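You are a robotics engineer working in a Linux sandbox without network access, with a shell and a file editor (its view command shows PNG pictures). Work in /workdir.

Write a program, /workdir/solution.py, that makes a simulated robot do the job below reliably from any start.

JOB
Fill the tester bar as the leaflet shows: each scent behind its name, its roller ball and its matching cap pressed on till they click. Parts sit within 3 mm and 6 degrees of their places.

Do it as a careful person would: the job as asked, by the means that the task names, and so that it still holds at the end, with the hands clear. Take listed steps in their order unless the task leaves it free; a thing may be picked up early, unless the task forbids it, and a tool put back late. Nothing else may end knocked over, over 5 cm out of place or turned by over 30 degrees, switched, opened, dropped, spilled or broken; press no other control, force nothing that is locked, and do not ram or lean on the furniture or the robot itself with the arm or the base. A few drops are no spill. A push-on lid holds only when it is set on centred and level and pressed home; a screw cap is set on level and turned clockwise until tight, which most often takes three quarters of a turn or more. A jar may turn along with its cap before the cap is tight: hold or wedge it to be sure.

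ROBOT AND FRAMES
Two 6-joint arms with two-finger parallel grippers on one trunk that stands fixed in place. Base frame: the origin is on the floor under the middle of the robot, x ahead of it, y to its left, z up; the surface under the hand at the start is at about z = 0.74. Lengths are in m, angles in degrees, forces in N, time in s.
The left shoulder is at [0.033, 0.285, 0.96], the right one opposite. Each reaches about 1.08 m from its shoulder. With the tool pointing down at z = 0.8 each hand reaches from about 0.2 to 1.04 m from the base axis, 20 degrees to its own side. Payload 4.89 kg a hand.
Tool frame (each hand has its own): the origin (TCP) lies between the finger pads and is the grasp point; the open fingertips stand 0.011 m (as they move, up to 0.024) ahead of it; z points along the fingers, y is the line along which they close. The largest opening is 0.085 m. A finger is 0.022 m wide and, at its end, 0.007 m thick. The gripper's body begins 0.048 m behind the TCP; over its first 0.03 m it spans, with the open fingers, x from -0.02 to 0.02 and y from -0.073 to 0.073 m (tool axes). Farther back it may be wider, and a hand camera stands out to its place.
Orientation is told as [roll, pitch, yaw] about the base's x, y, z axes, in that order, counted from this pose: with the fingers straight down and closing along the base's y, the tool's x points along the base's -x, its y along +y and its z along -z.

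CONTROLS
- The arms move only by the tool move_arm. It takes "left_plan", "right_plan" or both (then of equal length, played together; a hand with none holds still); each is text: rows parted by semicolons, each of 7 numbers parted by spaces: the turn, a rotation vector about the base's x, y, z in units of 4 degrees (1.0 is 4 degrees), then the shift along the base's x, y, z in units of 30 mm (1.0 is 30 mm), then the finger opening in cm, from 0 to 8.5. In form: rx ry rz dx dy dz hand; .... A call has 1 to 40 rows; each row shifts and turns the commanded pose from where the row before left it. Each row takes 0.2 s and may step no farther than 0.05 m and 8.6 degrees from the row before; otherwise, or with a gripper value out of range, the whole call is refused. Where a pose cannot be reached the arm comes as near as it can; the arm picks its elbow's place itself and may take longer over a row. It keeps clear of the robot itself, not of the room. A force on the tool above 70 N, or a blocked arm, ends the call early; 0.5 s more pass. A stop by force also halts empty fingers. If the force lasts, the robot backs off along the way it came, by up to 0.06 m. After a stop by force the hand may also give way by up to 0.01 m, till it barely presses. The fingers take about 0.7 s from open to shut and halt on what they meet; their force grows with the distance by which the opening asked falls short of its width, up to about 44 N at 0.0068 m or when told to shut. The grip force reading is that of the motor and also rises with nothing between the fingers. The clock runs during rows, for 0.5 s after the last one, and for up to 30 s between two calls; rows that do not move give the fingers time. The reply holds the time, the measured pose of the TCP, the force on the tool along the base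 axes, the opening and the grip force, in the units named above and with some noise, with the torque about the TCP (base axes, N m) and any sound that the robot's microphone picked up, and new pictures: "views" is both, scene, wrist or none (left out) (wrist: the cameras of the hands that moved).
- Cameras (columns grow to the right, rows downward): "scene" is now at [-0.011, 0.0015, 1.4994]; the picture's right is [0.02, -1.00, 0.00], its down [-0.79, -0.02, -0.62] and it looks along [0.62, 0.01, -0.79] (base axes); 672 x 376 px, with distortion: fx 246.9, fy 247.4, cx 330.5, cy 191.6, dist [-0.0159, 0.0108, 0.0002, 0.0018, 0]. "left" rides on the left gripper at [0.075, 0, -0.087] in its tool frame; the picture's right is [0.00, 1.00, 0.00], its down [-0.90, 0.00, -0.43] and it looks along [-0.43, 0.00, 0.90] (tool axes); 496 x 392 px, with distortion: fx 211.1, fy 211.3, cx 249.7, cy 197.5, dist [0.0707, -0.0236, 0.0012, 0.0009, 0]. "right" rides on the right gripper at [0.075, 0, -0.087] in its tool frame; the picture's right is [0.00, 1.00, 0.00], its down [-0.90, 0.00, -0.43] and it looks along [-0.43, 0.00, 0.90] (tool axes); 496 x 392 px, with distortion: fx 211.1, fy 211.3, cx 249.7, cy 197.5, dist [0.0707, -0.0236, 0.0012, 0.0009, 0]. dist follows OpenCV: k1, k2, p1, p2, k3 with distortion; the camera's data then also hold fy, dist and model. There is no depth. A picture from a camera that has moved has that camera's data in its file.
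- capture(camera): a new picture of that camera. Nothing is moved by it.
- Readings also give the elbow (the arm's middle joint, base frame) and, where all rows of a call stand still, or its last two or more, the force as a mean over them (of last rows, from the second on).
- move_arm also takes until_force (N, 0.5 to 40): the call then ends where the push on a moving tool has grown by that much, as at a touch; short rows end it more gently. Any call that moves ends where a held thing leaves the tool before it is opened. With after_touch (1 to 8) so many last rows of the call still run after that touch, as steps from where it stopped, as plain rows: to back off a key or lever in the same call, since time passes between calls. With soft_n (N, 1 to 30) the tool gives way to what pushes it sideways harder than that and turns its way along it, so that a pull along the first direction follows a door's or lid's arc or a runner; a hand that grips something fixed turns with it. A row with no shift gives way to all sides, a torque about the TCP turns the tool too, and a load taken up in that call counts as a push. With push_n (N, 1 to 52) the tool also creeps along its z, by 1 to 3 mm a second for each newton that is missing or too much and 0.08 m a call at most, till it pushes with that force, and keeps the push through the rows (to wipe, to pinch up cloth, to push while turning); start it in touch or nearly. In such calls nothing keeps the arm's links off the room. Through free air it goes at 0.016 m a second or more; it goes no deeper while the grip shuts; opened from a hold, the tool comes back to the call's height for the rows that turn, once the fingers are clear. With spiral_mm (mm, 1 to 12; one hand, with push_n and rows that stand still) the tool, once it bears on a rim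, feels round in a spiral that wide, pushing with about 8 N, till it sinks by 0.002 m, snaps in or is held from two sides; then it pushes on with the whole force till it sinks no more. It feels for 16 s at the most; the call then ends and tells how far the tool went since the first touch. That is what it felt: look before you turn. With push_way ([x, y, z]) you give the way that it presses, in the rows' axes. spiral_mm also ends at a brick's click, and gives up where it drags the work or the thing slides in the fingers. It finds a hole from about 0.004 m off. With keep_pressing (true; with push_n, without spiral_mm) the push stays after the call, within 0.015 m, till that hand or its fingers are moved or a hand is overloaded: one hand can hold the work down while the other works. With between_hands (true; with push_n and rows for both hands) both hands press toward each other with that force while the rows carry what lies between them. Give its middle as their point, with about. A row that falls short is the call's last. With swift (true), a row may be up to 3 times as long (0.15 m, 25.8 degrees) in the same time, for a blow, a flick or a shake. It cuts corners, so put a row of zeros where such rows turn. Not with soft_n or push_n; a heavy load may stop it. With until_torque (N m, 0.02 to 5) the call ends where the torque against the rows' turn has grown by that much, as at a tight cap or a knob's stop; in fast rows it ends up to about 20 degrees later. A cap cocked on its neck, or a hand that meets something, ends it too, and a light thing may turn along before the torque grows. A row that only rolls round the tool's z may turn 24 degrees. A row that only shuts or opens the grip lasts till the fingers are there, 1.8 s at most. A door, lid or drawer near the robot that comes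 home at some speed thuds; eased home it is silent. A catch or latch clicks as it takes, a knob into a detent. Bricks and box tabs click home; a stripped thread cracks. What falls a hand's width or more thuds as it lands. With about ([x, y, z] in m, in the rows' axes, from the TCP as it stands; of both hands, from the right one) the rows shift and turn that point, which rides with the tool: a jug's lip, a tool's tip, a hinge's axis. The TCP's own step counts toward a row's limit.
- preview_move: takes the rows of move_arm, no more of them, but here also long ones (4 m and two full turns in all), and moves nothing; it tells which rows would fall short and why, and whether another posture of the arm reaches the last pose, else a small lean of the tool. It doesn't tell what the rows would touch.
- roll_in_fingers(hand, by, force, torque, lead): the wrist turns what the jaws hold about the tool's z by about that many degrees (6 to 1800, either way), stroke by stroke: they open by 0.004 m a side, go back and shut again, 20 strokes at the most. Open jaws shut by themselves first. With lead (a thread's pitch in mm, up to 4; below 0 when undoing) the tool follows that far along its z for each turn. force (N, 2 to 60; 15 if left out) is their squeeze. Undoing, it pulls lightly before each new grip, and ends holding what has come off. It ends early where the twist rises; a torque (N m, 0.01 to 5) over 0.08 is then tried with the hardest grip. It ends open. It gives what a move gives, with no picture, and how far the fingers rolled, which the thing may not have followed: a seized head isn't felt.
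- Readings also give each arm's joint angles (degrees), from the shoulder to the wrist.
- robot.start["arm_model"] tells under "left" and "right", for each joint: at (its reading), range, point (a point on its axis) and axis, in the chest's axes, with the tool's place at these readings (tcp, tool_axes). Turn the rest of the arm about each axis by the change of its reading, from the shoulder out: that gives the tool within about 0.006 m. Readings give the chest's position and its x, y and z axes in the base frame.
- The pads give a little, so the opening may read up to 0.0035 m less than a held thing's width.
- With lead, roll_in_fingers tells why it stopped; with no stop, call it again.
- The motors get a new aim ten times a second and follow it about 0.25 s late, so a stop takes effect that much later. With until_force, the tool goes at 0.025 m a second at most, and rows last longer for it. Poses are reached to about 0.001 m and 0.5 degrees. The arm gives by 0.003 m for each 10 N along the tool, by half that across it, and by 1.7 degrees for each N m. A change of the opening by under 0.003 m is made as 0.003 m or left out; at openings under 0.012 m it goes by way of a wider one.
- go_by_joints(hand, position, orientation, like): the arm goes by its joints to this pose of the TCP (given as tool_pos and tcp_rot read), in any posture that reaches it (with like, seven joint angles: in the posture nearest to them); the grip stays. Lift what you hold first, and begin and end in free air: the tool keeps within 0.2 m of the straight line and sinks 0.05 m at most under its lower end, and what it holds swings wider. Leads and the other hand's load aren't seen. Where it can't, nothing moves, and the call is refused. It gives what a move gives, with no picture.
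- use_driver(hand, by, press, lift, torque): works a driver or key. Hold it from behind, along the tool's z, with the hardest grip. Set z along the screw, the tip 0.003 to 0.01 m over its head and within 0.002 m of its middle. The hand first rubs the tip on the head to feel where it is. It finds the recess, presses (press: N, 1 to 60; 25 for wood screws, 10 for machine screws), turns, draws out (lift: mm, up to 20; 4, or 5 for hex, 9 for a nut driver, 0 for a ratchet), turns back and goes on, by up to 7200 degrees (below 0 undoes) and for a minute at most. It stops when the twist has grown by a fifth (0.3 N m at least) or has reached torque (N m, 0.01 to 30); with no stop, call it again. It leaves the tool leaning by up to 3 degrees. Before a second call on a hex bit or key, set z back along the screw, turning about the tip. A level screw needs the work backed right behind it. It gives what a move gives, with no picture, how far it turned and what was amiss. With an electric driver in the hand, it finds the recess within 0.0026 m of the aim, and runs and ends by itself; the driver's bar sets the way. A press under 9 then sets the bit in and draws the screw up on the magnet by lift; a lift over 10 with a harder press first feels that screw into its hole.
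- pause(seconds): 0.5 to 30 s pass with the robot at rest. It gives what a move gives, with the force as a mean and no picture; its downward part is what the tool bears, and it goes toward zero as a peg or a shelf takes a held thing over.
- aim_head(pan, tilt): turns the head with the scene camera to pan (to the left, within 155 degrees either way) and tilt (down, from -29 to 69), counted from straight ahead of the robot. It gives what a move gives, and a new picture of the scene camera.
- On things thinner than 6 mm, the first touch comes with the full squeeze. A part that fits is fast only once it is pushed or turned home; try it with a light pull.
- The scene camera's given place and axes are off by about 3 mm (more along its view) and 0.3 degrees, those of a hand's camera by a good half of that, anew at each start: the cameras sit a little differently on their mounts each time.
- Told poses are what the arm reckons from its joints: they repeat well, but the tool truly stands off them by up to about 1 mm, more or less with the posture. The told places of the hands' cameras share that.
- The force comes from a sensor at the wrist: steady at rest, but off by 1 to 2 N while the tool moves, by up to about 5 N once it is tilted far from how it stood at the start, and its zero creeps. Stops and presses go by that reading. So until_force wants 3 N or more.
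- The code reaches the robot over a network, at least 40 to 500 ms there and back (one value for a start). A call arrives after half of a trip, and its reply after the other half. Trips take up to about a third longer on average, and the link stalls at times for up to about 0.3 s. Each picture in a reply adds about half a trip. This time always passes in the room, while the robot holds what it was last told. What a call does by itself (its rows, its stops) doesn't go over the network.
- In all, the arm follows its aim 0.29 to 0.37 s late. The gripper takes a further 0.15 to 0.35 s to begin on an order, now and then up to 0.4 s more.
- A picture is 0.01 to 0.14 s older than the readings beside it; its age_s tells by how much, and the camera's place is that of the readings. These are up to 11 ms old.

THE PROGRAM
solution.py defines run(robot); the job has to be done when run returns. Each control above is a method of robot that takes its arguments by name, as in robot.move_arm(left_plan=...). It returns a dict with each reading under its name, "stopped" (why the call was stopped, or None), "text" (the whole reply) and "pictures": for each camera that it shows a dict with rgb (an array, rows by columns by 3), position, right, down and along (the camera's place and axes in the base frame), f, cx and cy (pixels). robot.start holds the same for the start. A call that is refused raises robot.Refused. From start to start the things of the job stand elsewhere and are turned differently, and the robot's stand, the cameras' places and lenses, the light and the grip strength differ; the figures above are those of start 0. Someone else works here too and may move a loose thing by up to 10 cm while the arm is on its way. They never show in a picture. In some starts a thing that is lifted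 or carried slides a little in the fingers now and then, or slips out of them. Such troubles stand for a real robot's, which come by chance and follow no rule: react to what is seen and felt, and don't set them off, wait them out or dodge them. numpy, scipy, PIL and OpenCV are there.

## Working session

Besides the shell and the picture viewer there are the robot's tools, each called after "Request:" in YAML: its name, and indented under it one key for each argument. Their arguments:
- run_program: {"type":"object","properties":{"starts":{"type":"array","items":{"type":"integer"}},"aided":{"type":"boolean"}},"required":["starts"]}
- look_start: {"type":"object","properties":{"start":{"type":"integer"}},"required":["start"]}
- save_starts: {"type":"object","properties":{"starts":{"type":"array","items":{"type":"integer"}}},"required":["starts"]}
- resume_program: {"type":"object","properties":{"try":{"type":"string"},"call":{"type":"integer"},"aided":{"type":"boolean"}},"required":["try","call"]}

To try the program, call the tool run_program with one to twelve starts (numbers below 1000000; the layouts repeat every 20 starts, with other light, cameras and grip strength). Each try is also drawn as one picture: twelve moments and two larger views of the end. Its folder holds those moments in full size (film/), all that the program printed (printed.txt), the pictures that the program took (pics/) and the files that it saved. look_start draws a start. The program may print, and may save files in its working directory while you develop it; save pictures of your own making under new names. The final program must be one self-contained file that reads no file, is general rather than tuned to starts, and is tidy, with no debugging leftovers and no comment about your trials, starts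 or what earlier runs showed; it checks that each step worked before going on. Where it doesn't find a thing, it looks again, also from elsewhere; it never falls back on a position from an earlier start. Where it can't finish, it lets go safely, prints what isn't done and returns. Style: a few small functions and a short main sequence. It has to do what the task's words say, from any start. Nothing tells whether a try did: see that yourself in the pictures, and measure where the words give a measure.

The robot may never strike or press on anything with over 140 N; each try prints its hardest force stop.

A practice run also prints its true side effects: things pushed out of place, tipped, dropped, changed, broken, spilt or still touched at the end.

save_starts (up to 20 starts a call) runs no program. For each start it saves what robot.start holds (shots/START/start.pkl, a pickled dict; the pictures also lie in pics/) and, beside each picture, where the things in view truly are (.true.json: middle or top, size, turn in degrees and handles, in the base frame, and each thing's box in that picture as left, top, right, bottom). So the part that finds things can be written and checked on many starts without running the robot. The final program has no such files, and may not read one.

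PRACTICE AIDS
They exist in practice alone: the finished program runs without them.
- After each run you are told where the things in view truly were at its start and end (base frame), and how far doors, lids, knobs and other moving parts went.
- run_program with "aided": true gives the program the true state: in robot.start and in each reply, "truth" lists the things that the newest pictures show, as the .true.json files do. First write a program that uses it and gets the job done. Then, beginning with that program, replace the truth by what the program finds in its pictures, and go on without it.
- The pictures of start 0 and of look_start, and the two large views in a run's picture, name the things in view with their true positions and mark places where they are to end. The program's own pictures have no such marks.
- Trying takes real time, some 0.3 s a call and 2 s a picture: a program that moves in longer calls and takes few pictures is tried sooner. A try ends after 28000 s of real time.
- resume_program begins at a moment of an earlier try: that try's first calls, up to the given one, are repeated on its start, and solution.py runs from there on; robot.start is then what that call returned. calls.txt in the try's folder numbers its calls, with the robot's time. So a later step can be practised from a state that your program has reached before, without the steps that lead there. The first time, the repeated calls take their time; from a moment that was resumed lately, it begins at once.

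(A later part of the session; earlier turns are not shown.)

View /workdir/dev/m0.png

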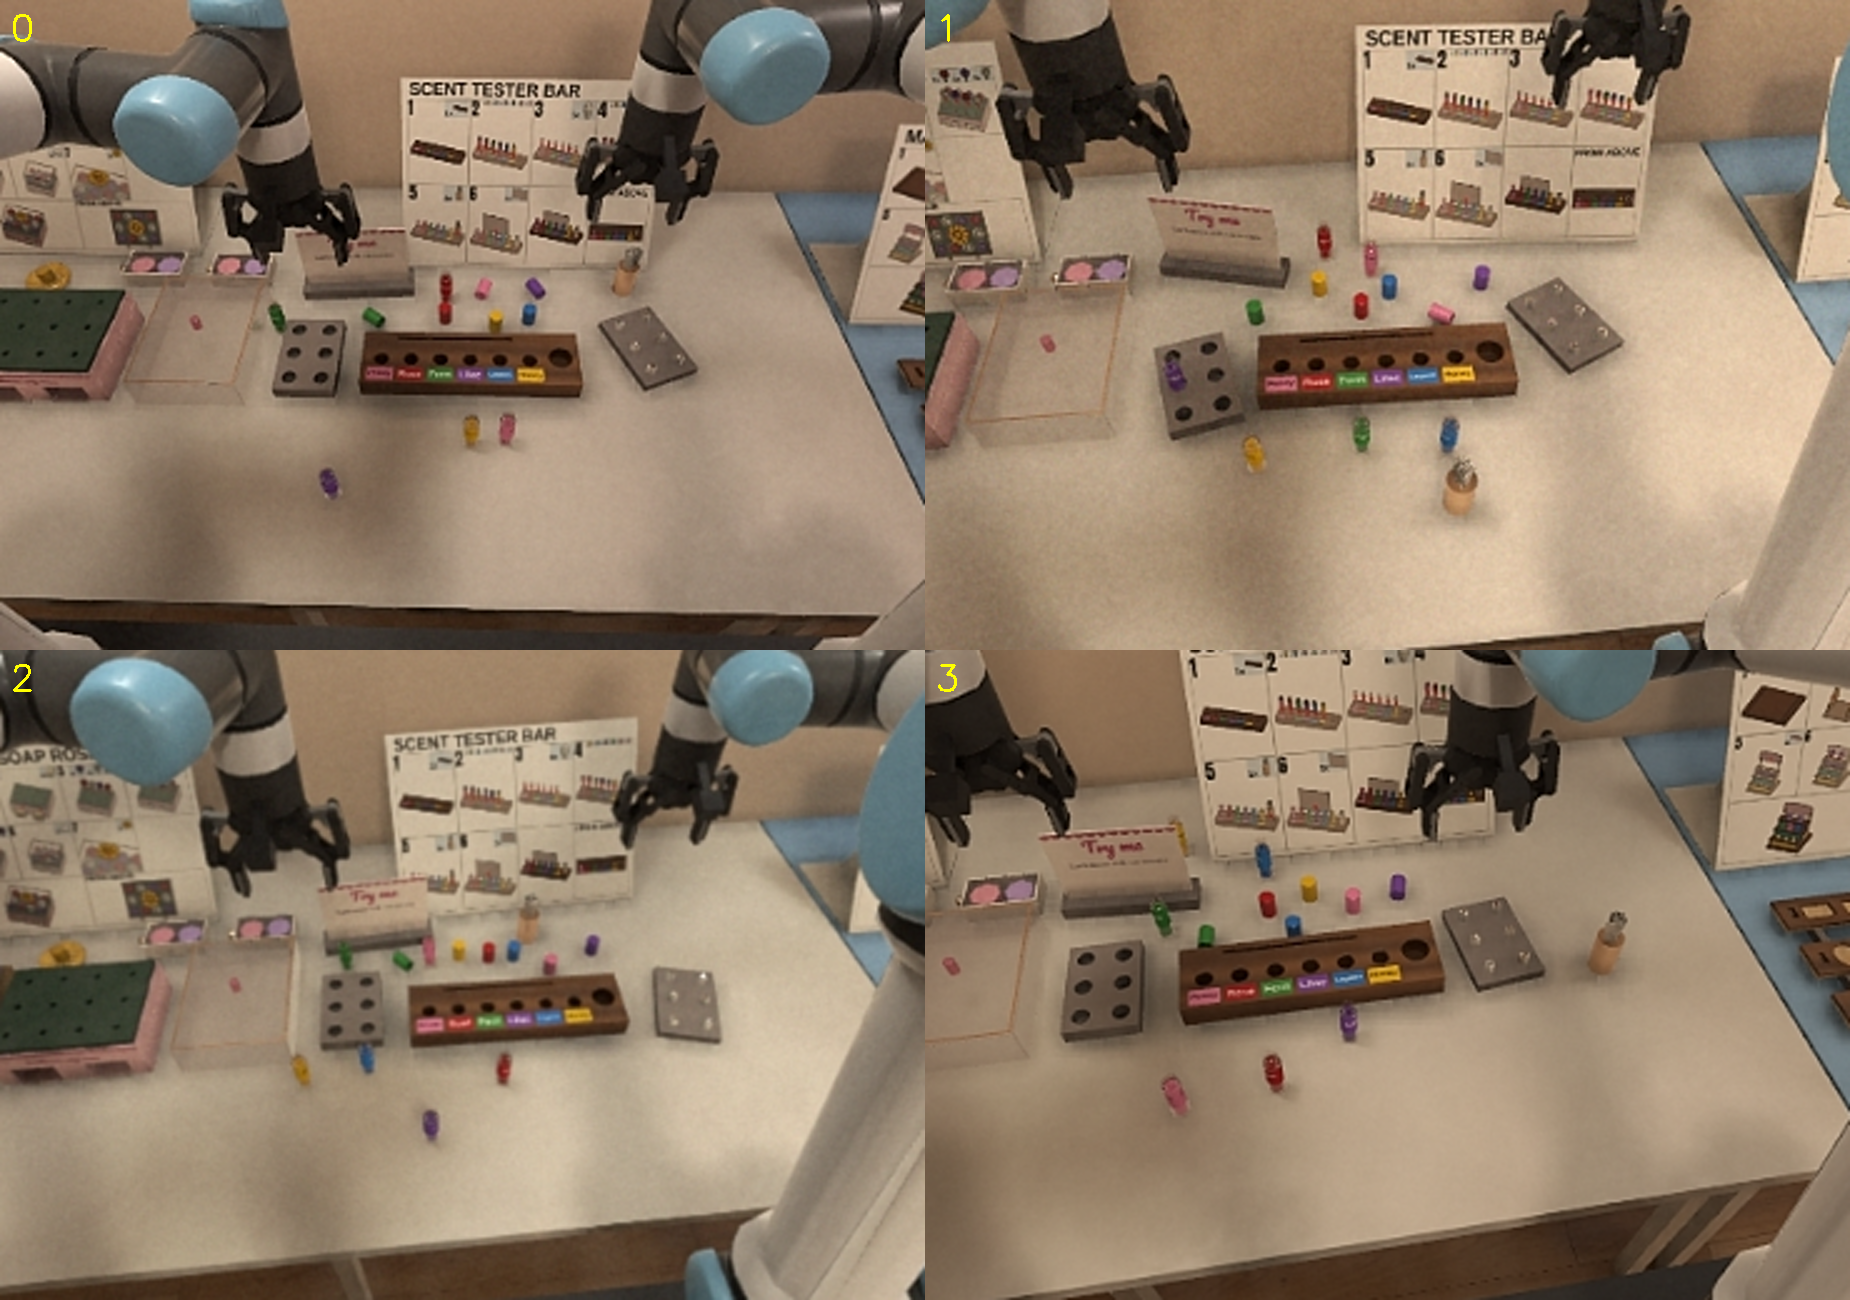

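View /workdir/dev/m1.png

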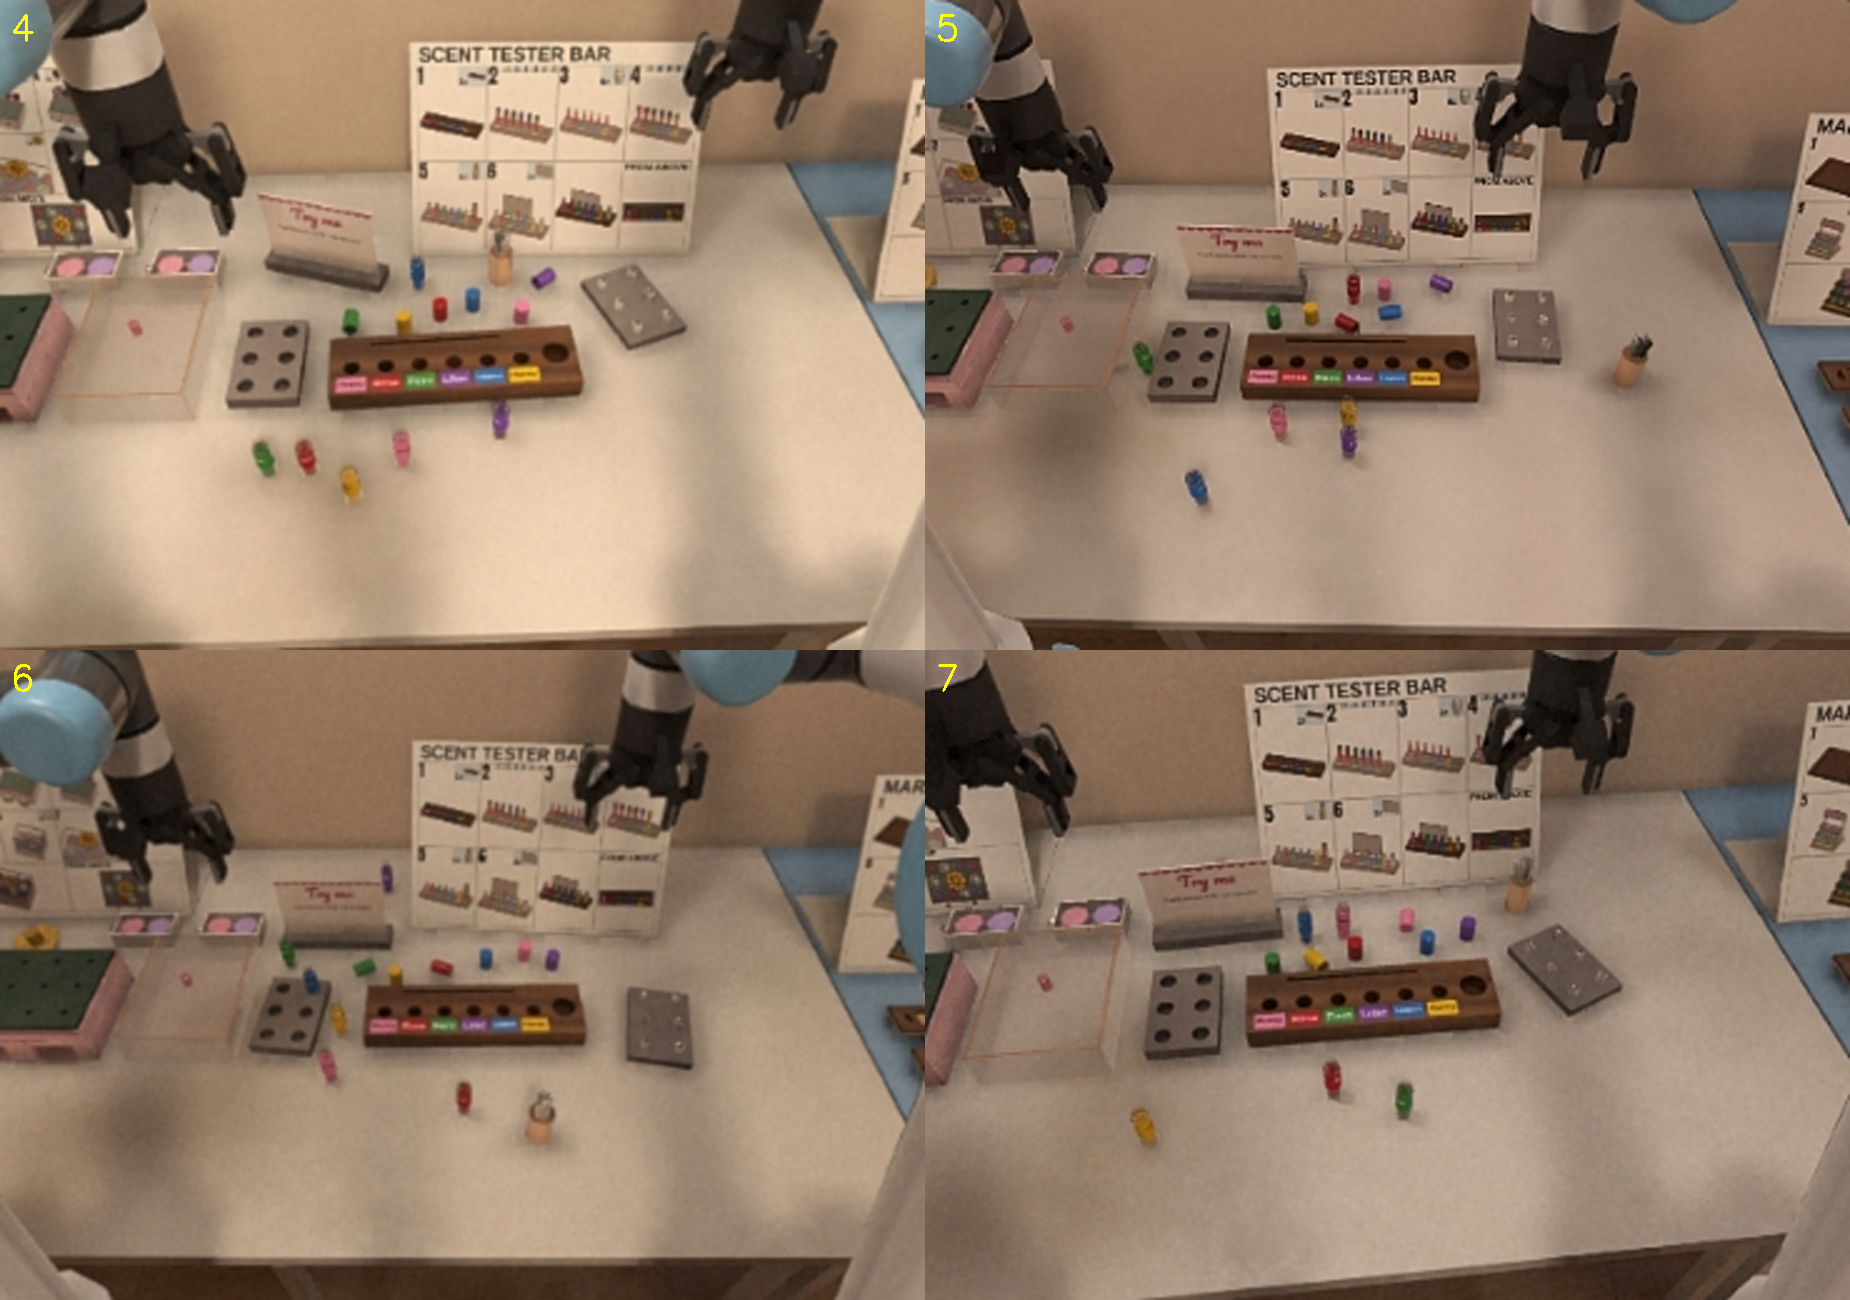

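View /workdir/dev/m2.png

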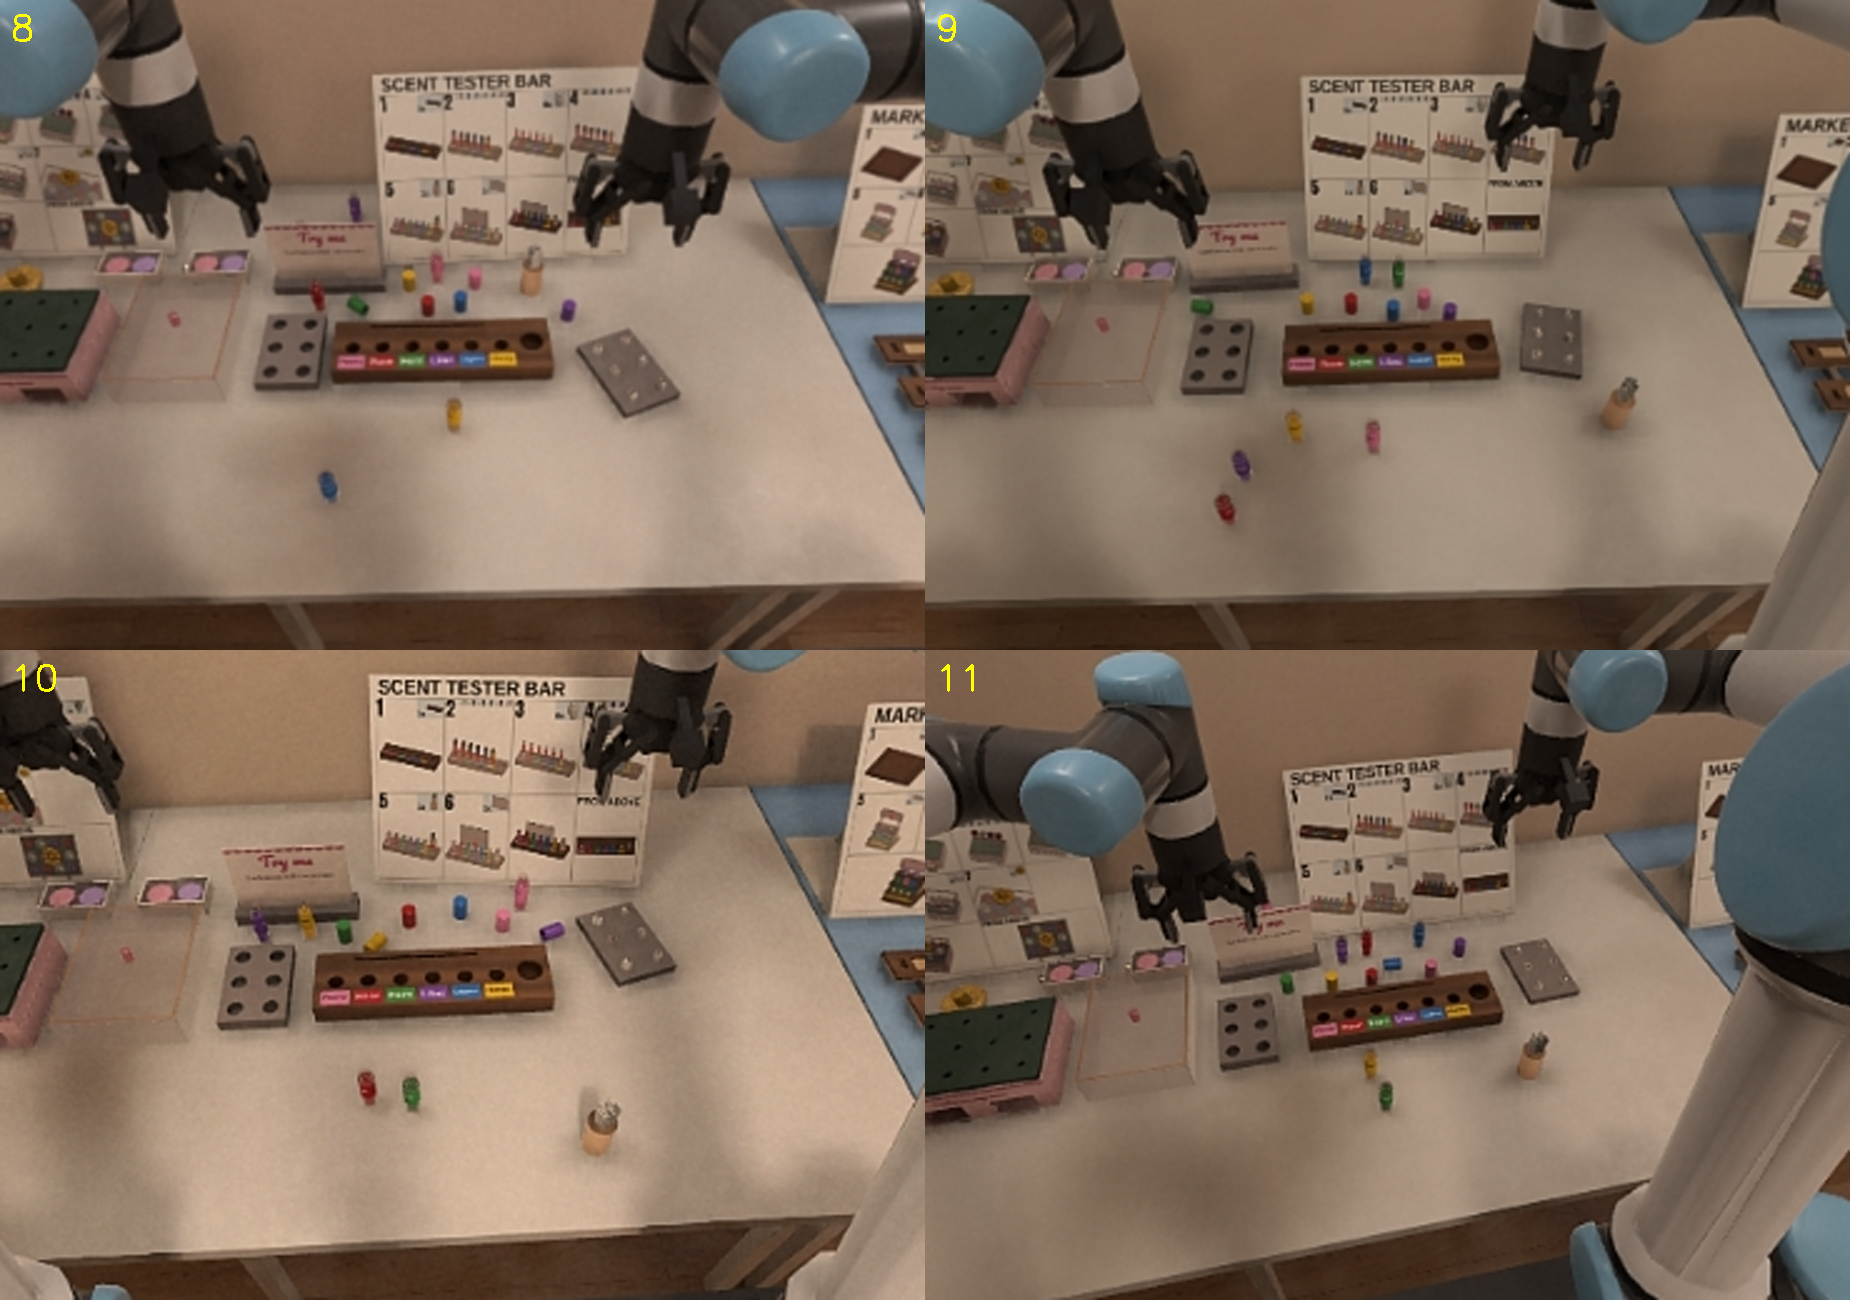

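View /workdir/dev/m3.png

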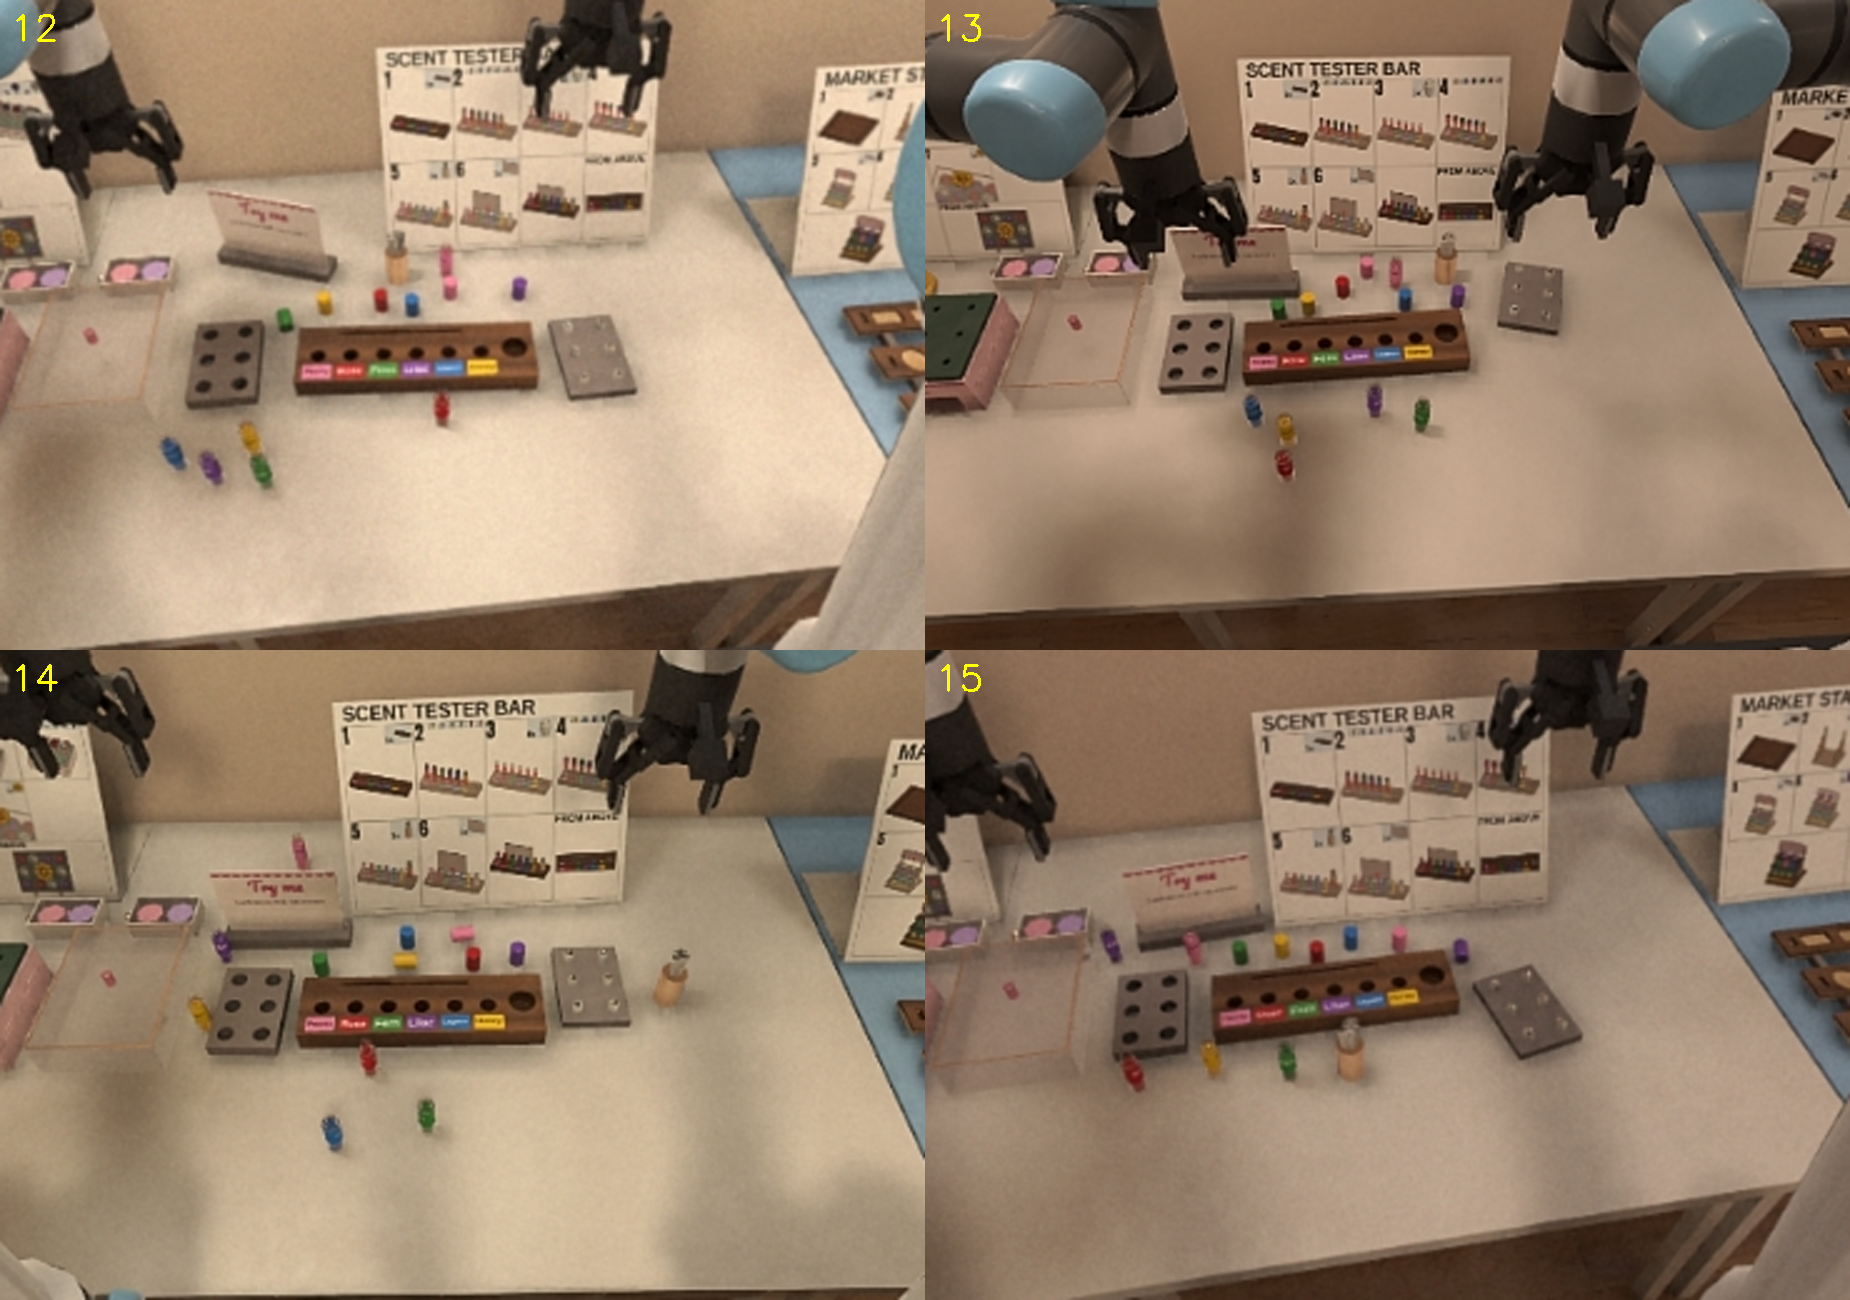

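View /workdir/dev/m4.png

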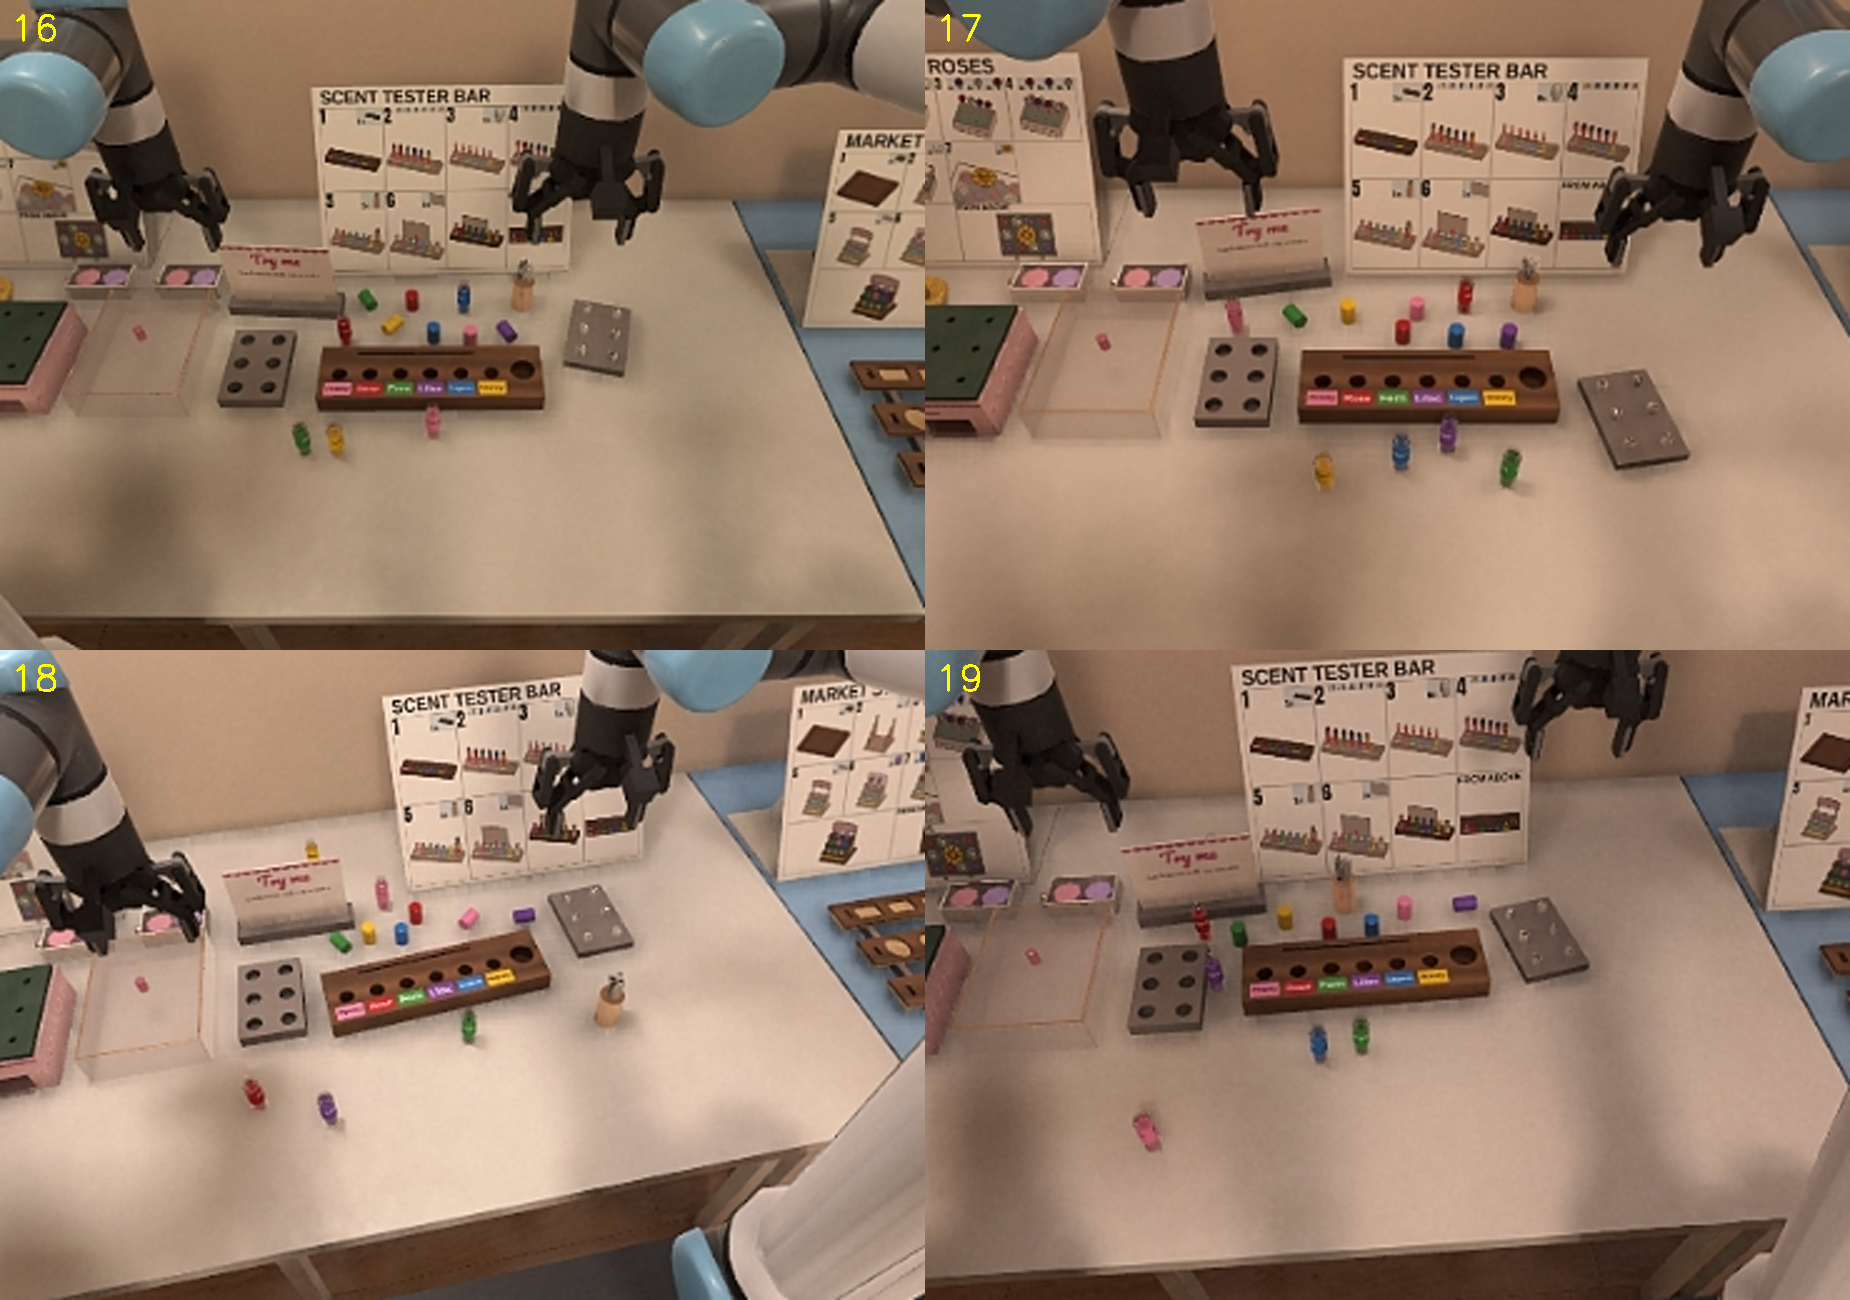

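```bash
cd /workdir; cat > dev/truth.py <<'E'
import json,sys,pickle
for s in range(20):
    d=json.load(open(f'shots/{s}/pics/000_scene.true.json'))['things']
    st=pickle.load(open(f'shots/{s}/start.pkl','rb'))
    f=lambda t:'(%d,%d)'%(t['centre'][0]*1000,t['centre'][1]*1000)
    o=[]
    for t in d:
        n=t['name']
        if n=='tester bar': o.append('bar'+f(t)+'%d z%.3f'%(t['yaw'],t['foot_top_z'][0]))
        elif 'bottle' in n: o.append(n[:3]+f(t)+('R' if t['foot_top_z'][0]>d[0]['foot_top_z'][0]+.002 else '')+('LYING' if t['tilt']>5 else ''))
        elif 'cup' in n: o.append('cup'+f(t))
        elif 'card' in n: o.append('card'+f(t)+'%d t%d'%(t['yaw'],t['tilt']))
        elif 'cap' in n: o.append('t%d'%t['tilt'])
    print(s,' '.join(o), st['head pan, tilt'], st['chest position'])
E
python3 dev/truth.py
```

```text
0 bar(550,-15)-90 z0.740 peo(428,-66) ros(695,25) fer(626,289) lil(343,166) lag(804,212) hon(424,-17) cup(725,-273) card(717,172)-86 t2 t90 t0 t90 [1.1, 52.0] [-0.0001, -0.0, 0.9601]
1 bar(548,-71)-91 z0.740 peo(729,-68) ros(771,-4) fer(439,-32) lil(540,193)R lag(428,-134) hon(424,94) cup(356,-135) card(751,143)-104 t2 t90 t0 t0 [-5.0, 52.1] [-0.0, -0.0001, 0.96]
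2 bar(582,-170)-91 z0.740 peo(709,-48) ros(469,-133) fer(713,88) lil(390,-25) lag(505,57) hon(494,148) cup(753,-218) card(768,34)-86 t2 t0 t0 t90 [-6.0, 50.5] [-0.0001, 0.0, 0.9599]
3 bar(596,-29)-90 z0.740 peo(433,138) ros(445,28) fer(708,156) lil(501,-64) lag(797,15) hon(864,134) cup(561,-403) card(769,201)-93 t2 t0 t0 t90 [-9.7, 52.8] [0.0001, 0.0002, 0.9599]
4 bar(592,-17)-88 z0.740 peo(459,49) ros(451,161) fer(451,211) lil(497,-71) lag(759,30) hon(413,106) cup(773,-92) card(795,168)-108 t2 t0 t0 t90 [-1.8, 49.8] [0.0, 0.0001, 0.96]
5 bar(600,35)-90 z0.740 peo(497,139) ros(744,50) fer(601,339) lil(467,46) lag(399,226) hon(508,48) cup(596,-338) card(764,220)-92 t2 t0 t90 t0 [0.8, 49.5] [-0.0002, -0.0001, 0.9599]
6 bar(603,-32)-89 z0.740 peo(502,173) ros(450,-16) fer(725,267) lil(914,118) lag(654,217)R hon(585,167) cup(411,-114) card(781,195)-91 t2 t0 t90 t90 [0.1, 49.3] [0.0001, -0.0001, 0.9599]
7 bar(600,-65)-90 z0.740 peo(740,-39) ros(475,-6) fer(437,-87) lil(852,132) lag(736,16) hon(431,210) cup(776,-300) card(761,141)-87 t2 t90 t0 t0 [-5.9, 50.5] [-0.0001, -0.0001, 0.96]
8 bar(605,2)-90 z0.740 peo(772,8) ros(710,198) fer(851,239) lil(927,155) lag(373,147) hon(479,-13) cup(747,-147) card(763,186)-90 t2 t0 t0 t90 [-1.3, 50.5] [-0.0, 0.0001, 0.9601]
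9 bar(609,-35)-89 z0.740 peo(449,-6) ros(346,180) fer(770,-56) lil(408,167) lag(778,0) hon(468,101) cup(487,-351) card(783,208)-87 t2 t0 t0 t90 [-1.1, 50.5] [-0.0001, -0.0001, 0.9597]
10 bar(600,-15)-90 z0.740 peo(756,-156) ros(427,71) fer(416,18) lil(711,233) lag(836,146) hon(716,165) cup(353,-198) card(762,185)-90 t2 t0 t0 t0 [-3.4, 51.9] [0.0003, 0.0001, 0.9599]
11 bar(601,-178)-91 z0.740 peo(883,24) ros(760,-148) fer(432,-116) lil(749,-101) lag(763,-248) hon(493,-104) cup(452,-348) card(761,33)-87 t2 t0 t0 t0 [-11.2, 49.2] [0.0, 0.0002, 0.9601]
12 bar(590,-32)-94 z0.740 peo(764,-91) ros(493,-57) fer(425,166) lil(435,226) lag(460,274) hon(471,182) cup(766,-16) card(814,171)-111 t2 t0 t0 t90 [-6.3, 50.6] [-0.0, -0.0, 0.96]
13 bar(606,-3)-88 z0.740 peo(742,-72) ros(405,91) fer(471,-88) lil(497,-27) lag(491,136) hon(458,91) cup(758,-154) card(748,176)-91 t2 t0 t0 t0 [-3.1, 51.1] [-0.0, -0.0, 0.96]
14 bar(561,34)-90 z0.740 peo(874,235) ros(475,100) fer(394,26) lil(670,321) lag(372,134) hon(550,327) cup(591,-303) card(712,235)-90 t2 t90 t0 t0 [-0.7, 51.9] [-0.0, -0.0, 0.9601]
15 bar(650,-65)-90 z0.740 peo(760,122) ros(552,194) fer(540,7) lil(784,237) lag(898,76) hon(559,99) cup(535,-71) card(821,114)-85 t2 t0 t0 t0 [-9.1, 49.0] [-0.0001, -0.0, 0.9599]
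16 bar(588,21)-89 z0.740 peo(502,16) ros(669,154) fer(473,191) lil(823,292) lag(741,-31) hon(471,145) cup(755,-126) card(747,258)-93 t2 t0 t0 t90 [-0.4, 49.2] [-0.0, -0.0003, 0.96]
17 bar(600,-65)-90 z0.740 peo(712,193) ros(753,-126) fer(468,-154) lil(514,-86) lag(489,-29) hon(461,60) cup(763,-212) card(807,159)-80 t2 t0 t0 t90 [0.0, 48.3] [0.0001, -0.0, 0.96]
18 bar(594,-111)-85 z0.740 peo(781,-59) ros(446,152) fer(494,-138) lil(406,63) hon(898,45) cup(489,-339) card(762,85)-90 t2 t90 t0 t90 t90 [-11.6, 52.4] [0.0, -0.0002, 0.96]
19 bar(618,-31)-88 z0.740 peo(388,227) ros(710,192) fer(502,-20) lil(616,167) lag(494,32) hon(857,183) cup(760,-10) card(766,199)-84 t2 t0 t0 t0 [-4.2, 52.2] [-0.0001, -0.0001, 0.9599]
```

```bash
cd /workdir; cat > dev/lib0.py <<'E'
import numpy as np, cv2, pickle, time
from scipy.spatial.transform import Rotation as Rot
R0=np.diag([-1.,1.,-1.])
def rot(roll=0,pitch=0,yaw=0):
    return Rot.from_euler('xyz',[roll,pitch,yaw],degrees=True).as_matrix()@R0
class Arm:
    def __init__(s,robot,side):
        s.r=robot; s.side=side; s.take(robot.start); s.open=s.width
    def take(s,d):
        s.d=d; s.p=np.array(d[s.side+'_tool_pos']); s.R=rot(*d[s.side+'_tcp_rot']); s.width=d[s.side+'_gripper_width']
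        s.F=np.array(d[s.side+'_ft_force'])
    def rows(s,way,step=0.045,opening=None):
        rows=[];p,R=s.p,s.R
        for w in way:
            q=np.array(w[0],float);Q=R if len(w)<2 or w[1] is None else w[1]
            if len(w)>2: s.open=w[2]
            rv=Rot.from_matrix(Q@R.T).as_rotvec(degrees=True)
            n=int(max(1,np.ceil(np.linalg.norm(q-p)/step),np.ceil(np.linalg.norm(rv)/8.4)))
            rows+=[list(rv/n/4)+list((q-p)/n/0.03)+[min(8.5,s.open*100)]]*n
            p,R=q,Q
        return rows
    def go(s,*way,step=0.045,views='none',**k):
        rows=s.rows(way,step)
        while rows:
            part,rows=rows[:40],rows[40:]
            d=s.r.move_arm(**{s.side+'_plan':';'.join(' '.join('%.4f'%v for v in r) for r in part)},views=views if not rows else 'none',**k)
            s.take(d)
            if d['stopped']: print('STOP',d['stopped']);break
        return d
    def show(s,tag=''):
        print(tag,s.side,'t=%.1f'%s.d['time_s'],s.p,s.d[s.side+'_tcp_rot'],'F',s.F,'w',s.width,s.d[s.side+'_grip_force'],[l for l in s.d['text'].split('\n') if not l.startswith(('left_','right_','chest','head','time_s'))])
    def snap(s,name):
        d=s.r.capture(camera=s.side); pic=d['pictures'][s.side]
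        pic=dict(pic,p=s.p,R=s.R,truth=d.get('truth'))
        pickle.dump(pic,open(name+'.pkl','wb')); cv2.imwrite(name+'.png',pic['rgb'][...,::-1])
        return pic
E
cat > dev/e1.py <<'E'
def run(robot):
    L,Rr=Arm(robot,'left'),Arm(robot,'right')
    print(robot.start.get('truth'))
    print([a for a in dir(robot) if not a.startswith('_')])
    Rr.go(([0.62,-0.03,0.98],rot(0,-45,0)));Rr.show();Rr.snap('leaf0')
    print(Rr.d['text'])
    L.go(([0.45,0.35,1.0],))
    for i,(y,z,x) in enumerate([(0.0,1.03,0.78),(-0.10,1.03,0.78),(-0.2,1.03,0.78),(-0.2,0.88,0.74),(-0.1,0.88,0.74),(0.0,0.9,0.74)]):
        Rr.go(([x,y,z],rot(0,-35,0)));Rr.show();Rr.snap('leaf%d'%(i+1))
    Rr.go(([0.6,-0.1,0.95],rot()),([0.59,-0.05,0.86],));Rr.show();Rr.snap('bar0')
    Rr.go(([0.55,-0.04,0.82],));Rr.show();Rr.snap('bar1')
    Rr.go(([0.55,-0.04,0.88],),([0.606,-0.313,0.88],),([0.606,-0.313,0.80],));Rr.show();Rr.snap('rol0')
    Rr.go(([0.606,-0.313,0.88],),([0.428,-0.066,0.88],),([0.428,-0.066,0.84],));Rr.show();Rr.snap('bot0')
    Rr.go(([0.428,-0.066,0.9],),([0.70,-0.04,0.9],),([0.70,-0.04,0.84],));Rr.show();Rr.snap('cap0')
    Rr.go(([0.70,-0.04,0.9],),([0.72,-0.273,0.9],),([0.72,-0.273,0.87],));Rr.show();Rr.snap('cup0')
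    Rr.go(([0.55,-0.25,1.0],))
E
cat dev/lib0.py dev/e1.py > solution.py
```

```text
(no output)
```

Request:
run_program:
  starts: [0]
  aided: true

```text
start 0: the program ran to its end; ended at 38 s after 28 calls; force stops 0; side effects: none; picture: runs/003_start0/film.png
truly, at the start (base frame, m): tester bar middle [0.55, -0.015, 0.757], turned -90.0 degrees; peony tester bottle middle [0.428, -0.066, 0.773], turned 170.0 degrees; rose tester bottle middle [0.695, 0.025, 0.773], turned -100.0 degrees; fern tester bottle middle [0.626, 0.289, 0.773], turned 59.0 degrees; lilac tester bottle middle [0.343, 0.166, 0.773], turned 29.0 degrees; lagoon tester bottle middle [0.804, 0.212, 0.773], turned 34.0 degrees; honey tester bottle middle [0.424, -0.017, 0.773], turned -121.0 degrees; blotter cup middle [0.725, -0.273, 0.784], turned -141.0 degrees; header card middle [0.717, 0.172, 0.809], turned -86.0 degrees; roller ball middle [0.629, -0.251, 0.757], turned -67.0 degrees; tester cap middle [0.712, -0.037, 0.751], turned -18.0 degrees; roller ball middle [0.648, -0.295, 0.757], turned -67.0 degrees; tester cap middle [0.651, 0.025, 0.756], turned -87.0 degrees; roller ball middle [0.587, -0.268, 0.757], turned -67.0 degrees; tester cap middle [0.646, 0.14, 0.751], turned -129.0 degrees; roller ball middle [0.606, -0.313, 0.757], turned -67.0 degrees
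truly, at the end (base frame, m): tester bar middle [0.55, -0.015, 0.757], turned -90.0 degrees; peony tester bottle middle [0.428, -0.066, 0.773], turned 170.0 degrees; rose tester bottle middle [0.695, 0.025, 0.773], turned -100.0 degrees; fern tester bottle middle [0.626, 0.289, 0.773], turned 59.0 degrees; lilac tester bottle middle [0.343, 0.166, 0.773], turned 29.0 degrees; lagoon tester bottle middle [0.804, 0.212, 0.773], turned 34.0 degrees; honey tester bottle middle [0.424, -0.017, 0.773], turned -121.0 degrees; blotter cup middle [0.725, -0.273, 0.784], turned -141.0 degrees; header card middle [0.717, 0.172, 0.809], turned -86.0 degrees; roller ball middle [0.629, -0.251, 0.757], turned -67.0 degrees; tester cap middle [0.712, -0.037, 0.751], turned -18.0 degrees; roller ball middle [0.648, -0.295, 0.757], turned -67.0 degrees; tester cap middle [0.651, 0.025, 0.756], turned -87.0 degrees; roller ball middle [0.587, -0.268, 0.757], turned -67.0 degrees; tester cap middle [0.646, 0.14, 0.751], turned -129.0 degrees; roller ball middle [0.606, -0.313, 0.757], turned -67.0 degrees
left_grip_force: 0.0
left_joint angles: [11.4, 5.4, 0.0, 106.2, 111.5, 89.9, 11.4]
left_elbow: [0.098, 0.405, 1.383]
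right_tool_pos: [0.6198, -0.03, 0.9803]
right_tcp_rot: [-0.2, -44.8, 0.2]
right_ft_force: [-0.5, 1.9, -0.2]
right_moment: [-0.16, -0.21, -0.13]
right_gripper_width: 0.0852
right_grip_force: 0.0
right_joint angles: [31.0, 23.3, 0.0, 108.9, 172.5, 111.3, 23.0]
right_elbow: [0.2001, -0.3269, 1.35]
right joints allow a turn about the tool's z of: [150.0, -190.0]
chest position: [-0.0001, -0.0, 0.9601]
chest axes: [[1.0, 0.0, 0.0], [0.0, 1.0, 0.0], [0.0, 0.0, 1.0]]
head pan, tilt: [1.1, 52.0]
 right t=5.9 [ 0.7801 -0.      1.0296] [-0.3, -35.0, 0.2] F [-0.1  1.3  1.3] w 0.0852 0.1 ["right joints allow a turn about the tool's z of: [150.0, -190.0]"]
 right t=8.1 [ 0.7798 -0.1     1.0304] [0.5, -35.3, -0.3] F [-0.5  1.9  0.6] w 0.0852 0.1 ["right joints allow a turn about the tool's z of: [160.0, -190.0]"]
 right t=10.1 [ 0.7803 -0.1999  1.0301] [-0.1, -34.9, 0.1] F [-0.2  2.1  0.7] w 0.0852 0.0 ["right joints allow a turn about the tool's z of: [160.0, -180.0]"]
 right t=12.4 [ 0.7396 -0.1995  0.8801] [-0.2, -35.0, 0.1] F [0.  2.4 1. ] w 0.0852 0.0 ["right joints allow a turn about the tool's z of: [160.0, -180.0]"]
 right t=14.6 [ 0.7395 -0.0997  0.8793] [0.1, -35.1, -0.2] F [0.4 1.2 0.2] w 0.0852 0.1 ["right joints allow a turn about the tool's z of: [160.0, -190.0]"]
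 right t=16.6 [ 7.407e-01 -3.000e-04  9.007e-01] [0.1, -35.1, -0.2] F [0.  1.3 0.6] w 0.0852 0.0 ["right joints allow a turn about the tool's z of: [150.0, -190.0]"]
 right t=19.6 [ 0.5903 -0.0494  0.8597] [-0.1, 0.2, 0.2] F [0.  1.1 0.7] w 0.0852 0.1 ["right joints allow a turn about the tool's z of: [150.0, -190.0]"]
 right t=21.5 [ 0.5498 -0.0408  0.8202] [0.0, 0.2, 0.2] F [0.1 0.5 0.5] w 0.0852 0.1 ["right joints allow a turn about the tool's z of: [150.0, -200.0]"]
 right t=25.1 [ 0.6063 -0.3132  0.8005] [0.1, 0.2, 0.2] F [0.1 0.2 0.7] w 0.0852 0.0 ["right joints allow a turn about the tool's z of: [170.0, -170.0]"]
 right t=28.6 [ 0.4281 -0.0653  0.8396] [-0.1, 0.2, 0.2] F [0.3 1.6 0.1] w 0.0852 0.0 ["right joints allow a turn about the tool's z of: [140.0, -200.0]"]
 right t=32.3 [ 0.7001 -0.0404  0.84  ] [0.0, 0.3, 0.1] F [-0.1  1.   1.1] w 0.0852 0.0 ["right joints allow a turn about the tool's z of: [150.0, -190.0]"]
 right t=35.6 [ 0.7199 -0.2727  0.8699] [0.1, 0.2, 0.1] F [-0.1  1.5  0.2] w 0.0852 0.0 ["right joints allow a turn about the tool's z of: [170.0, -170.0]"]
```

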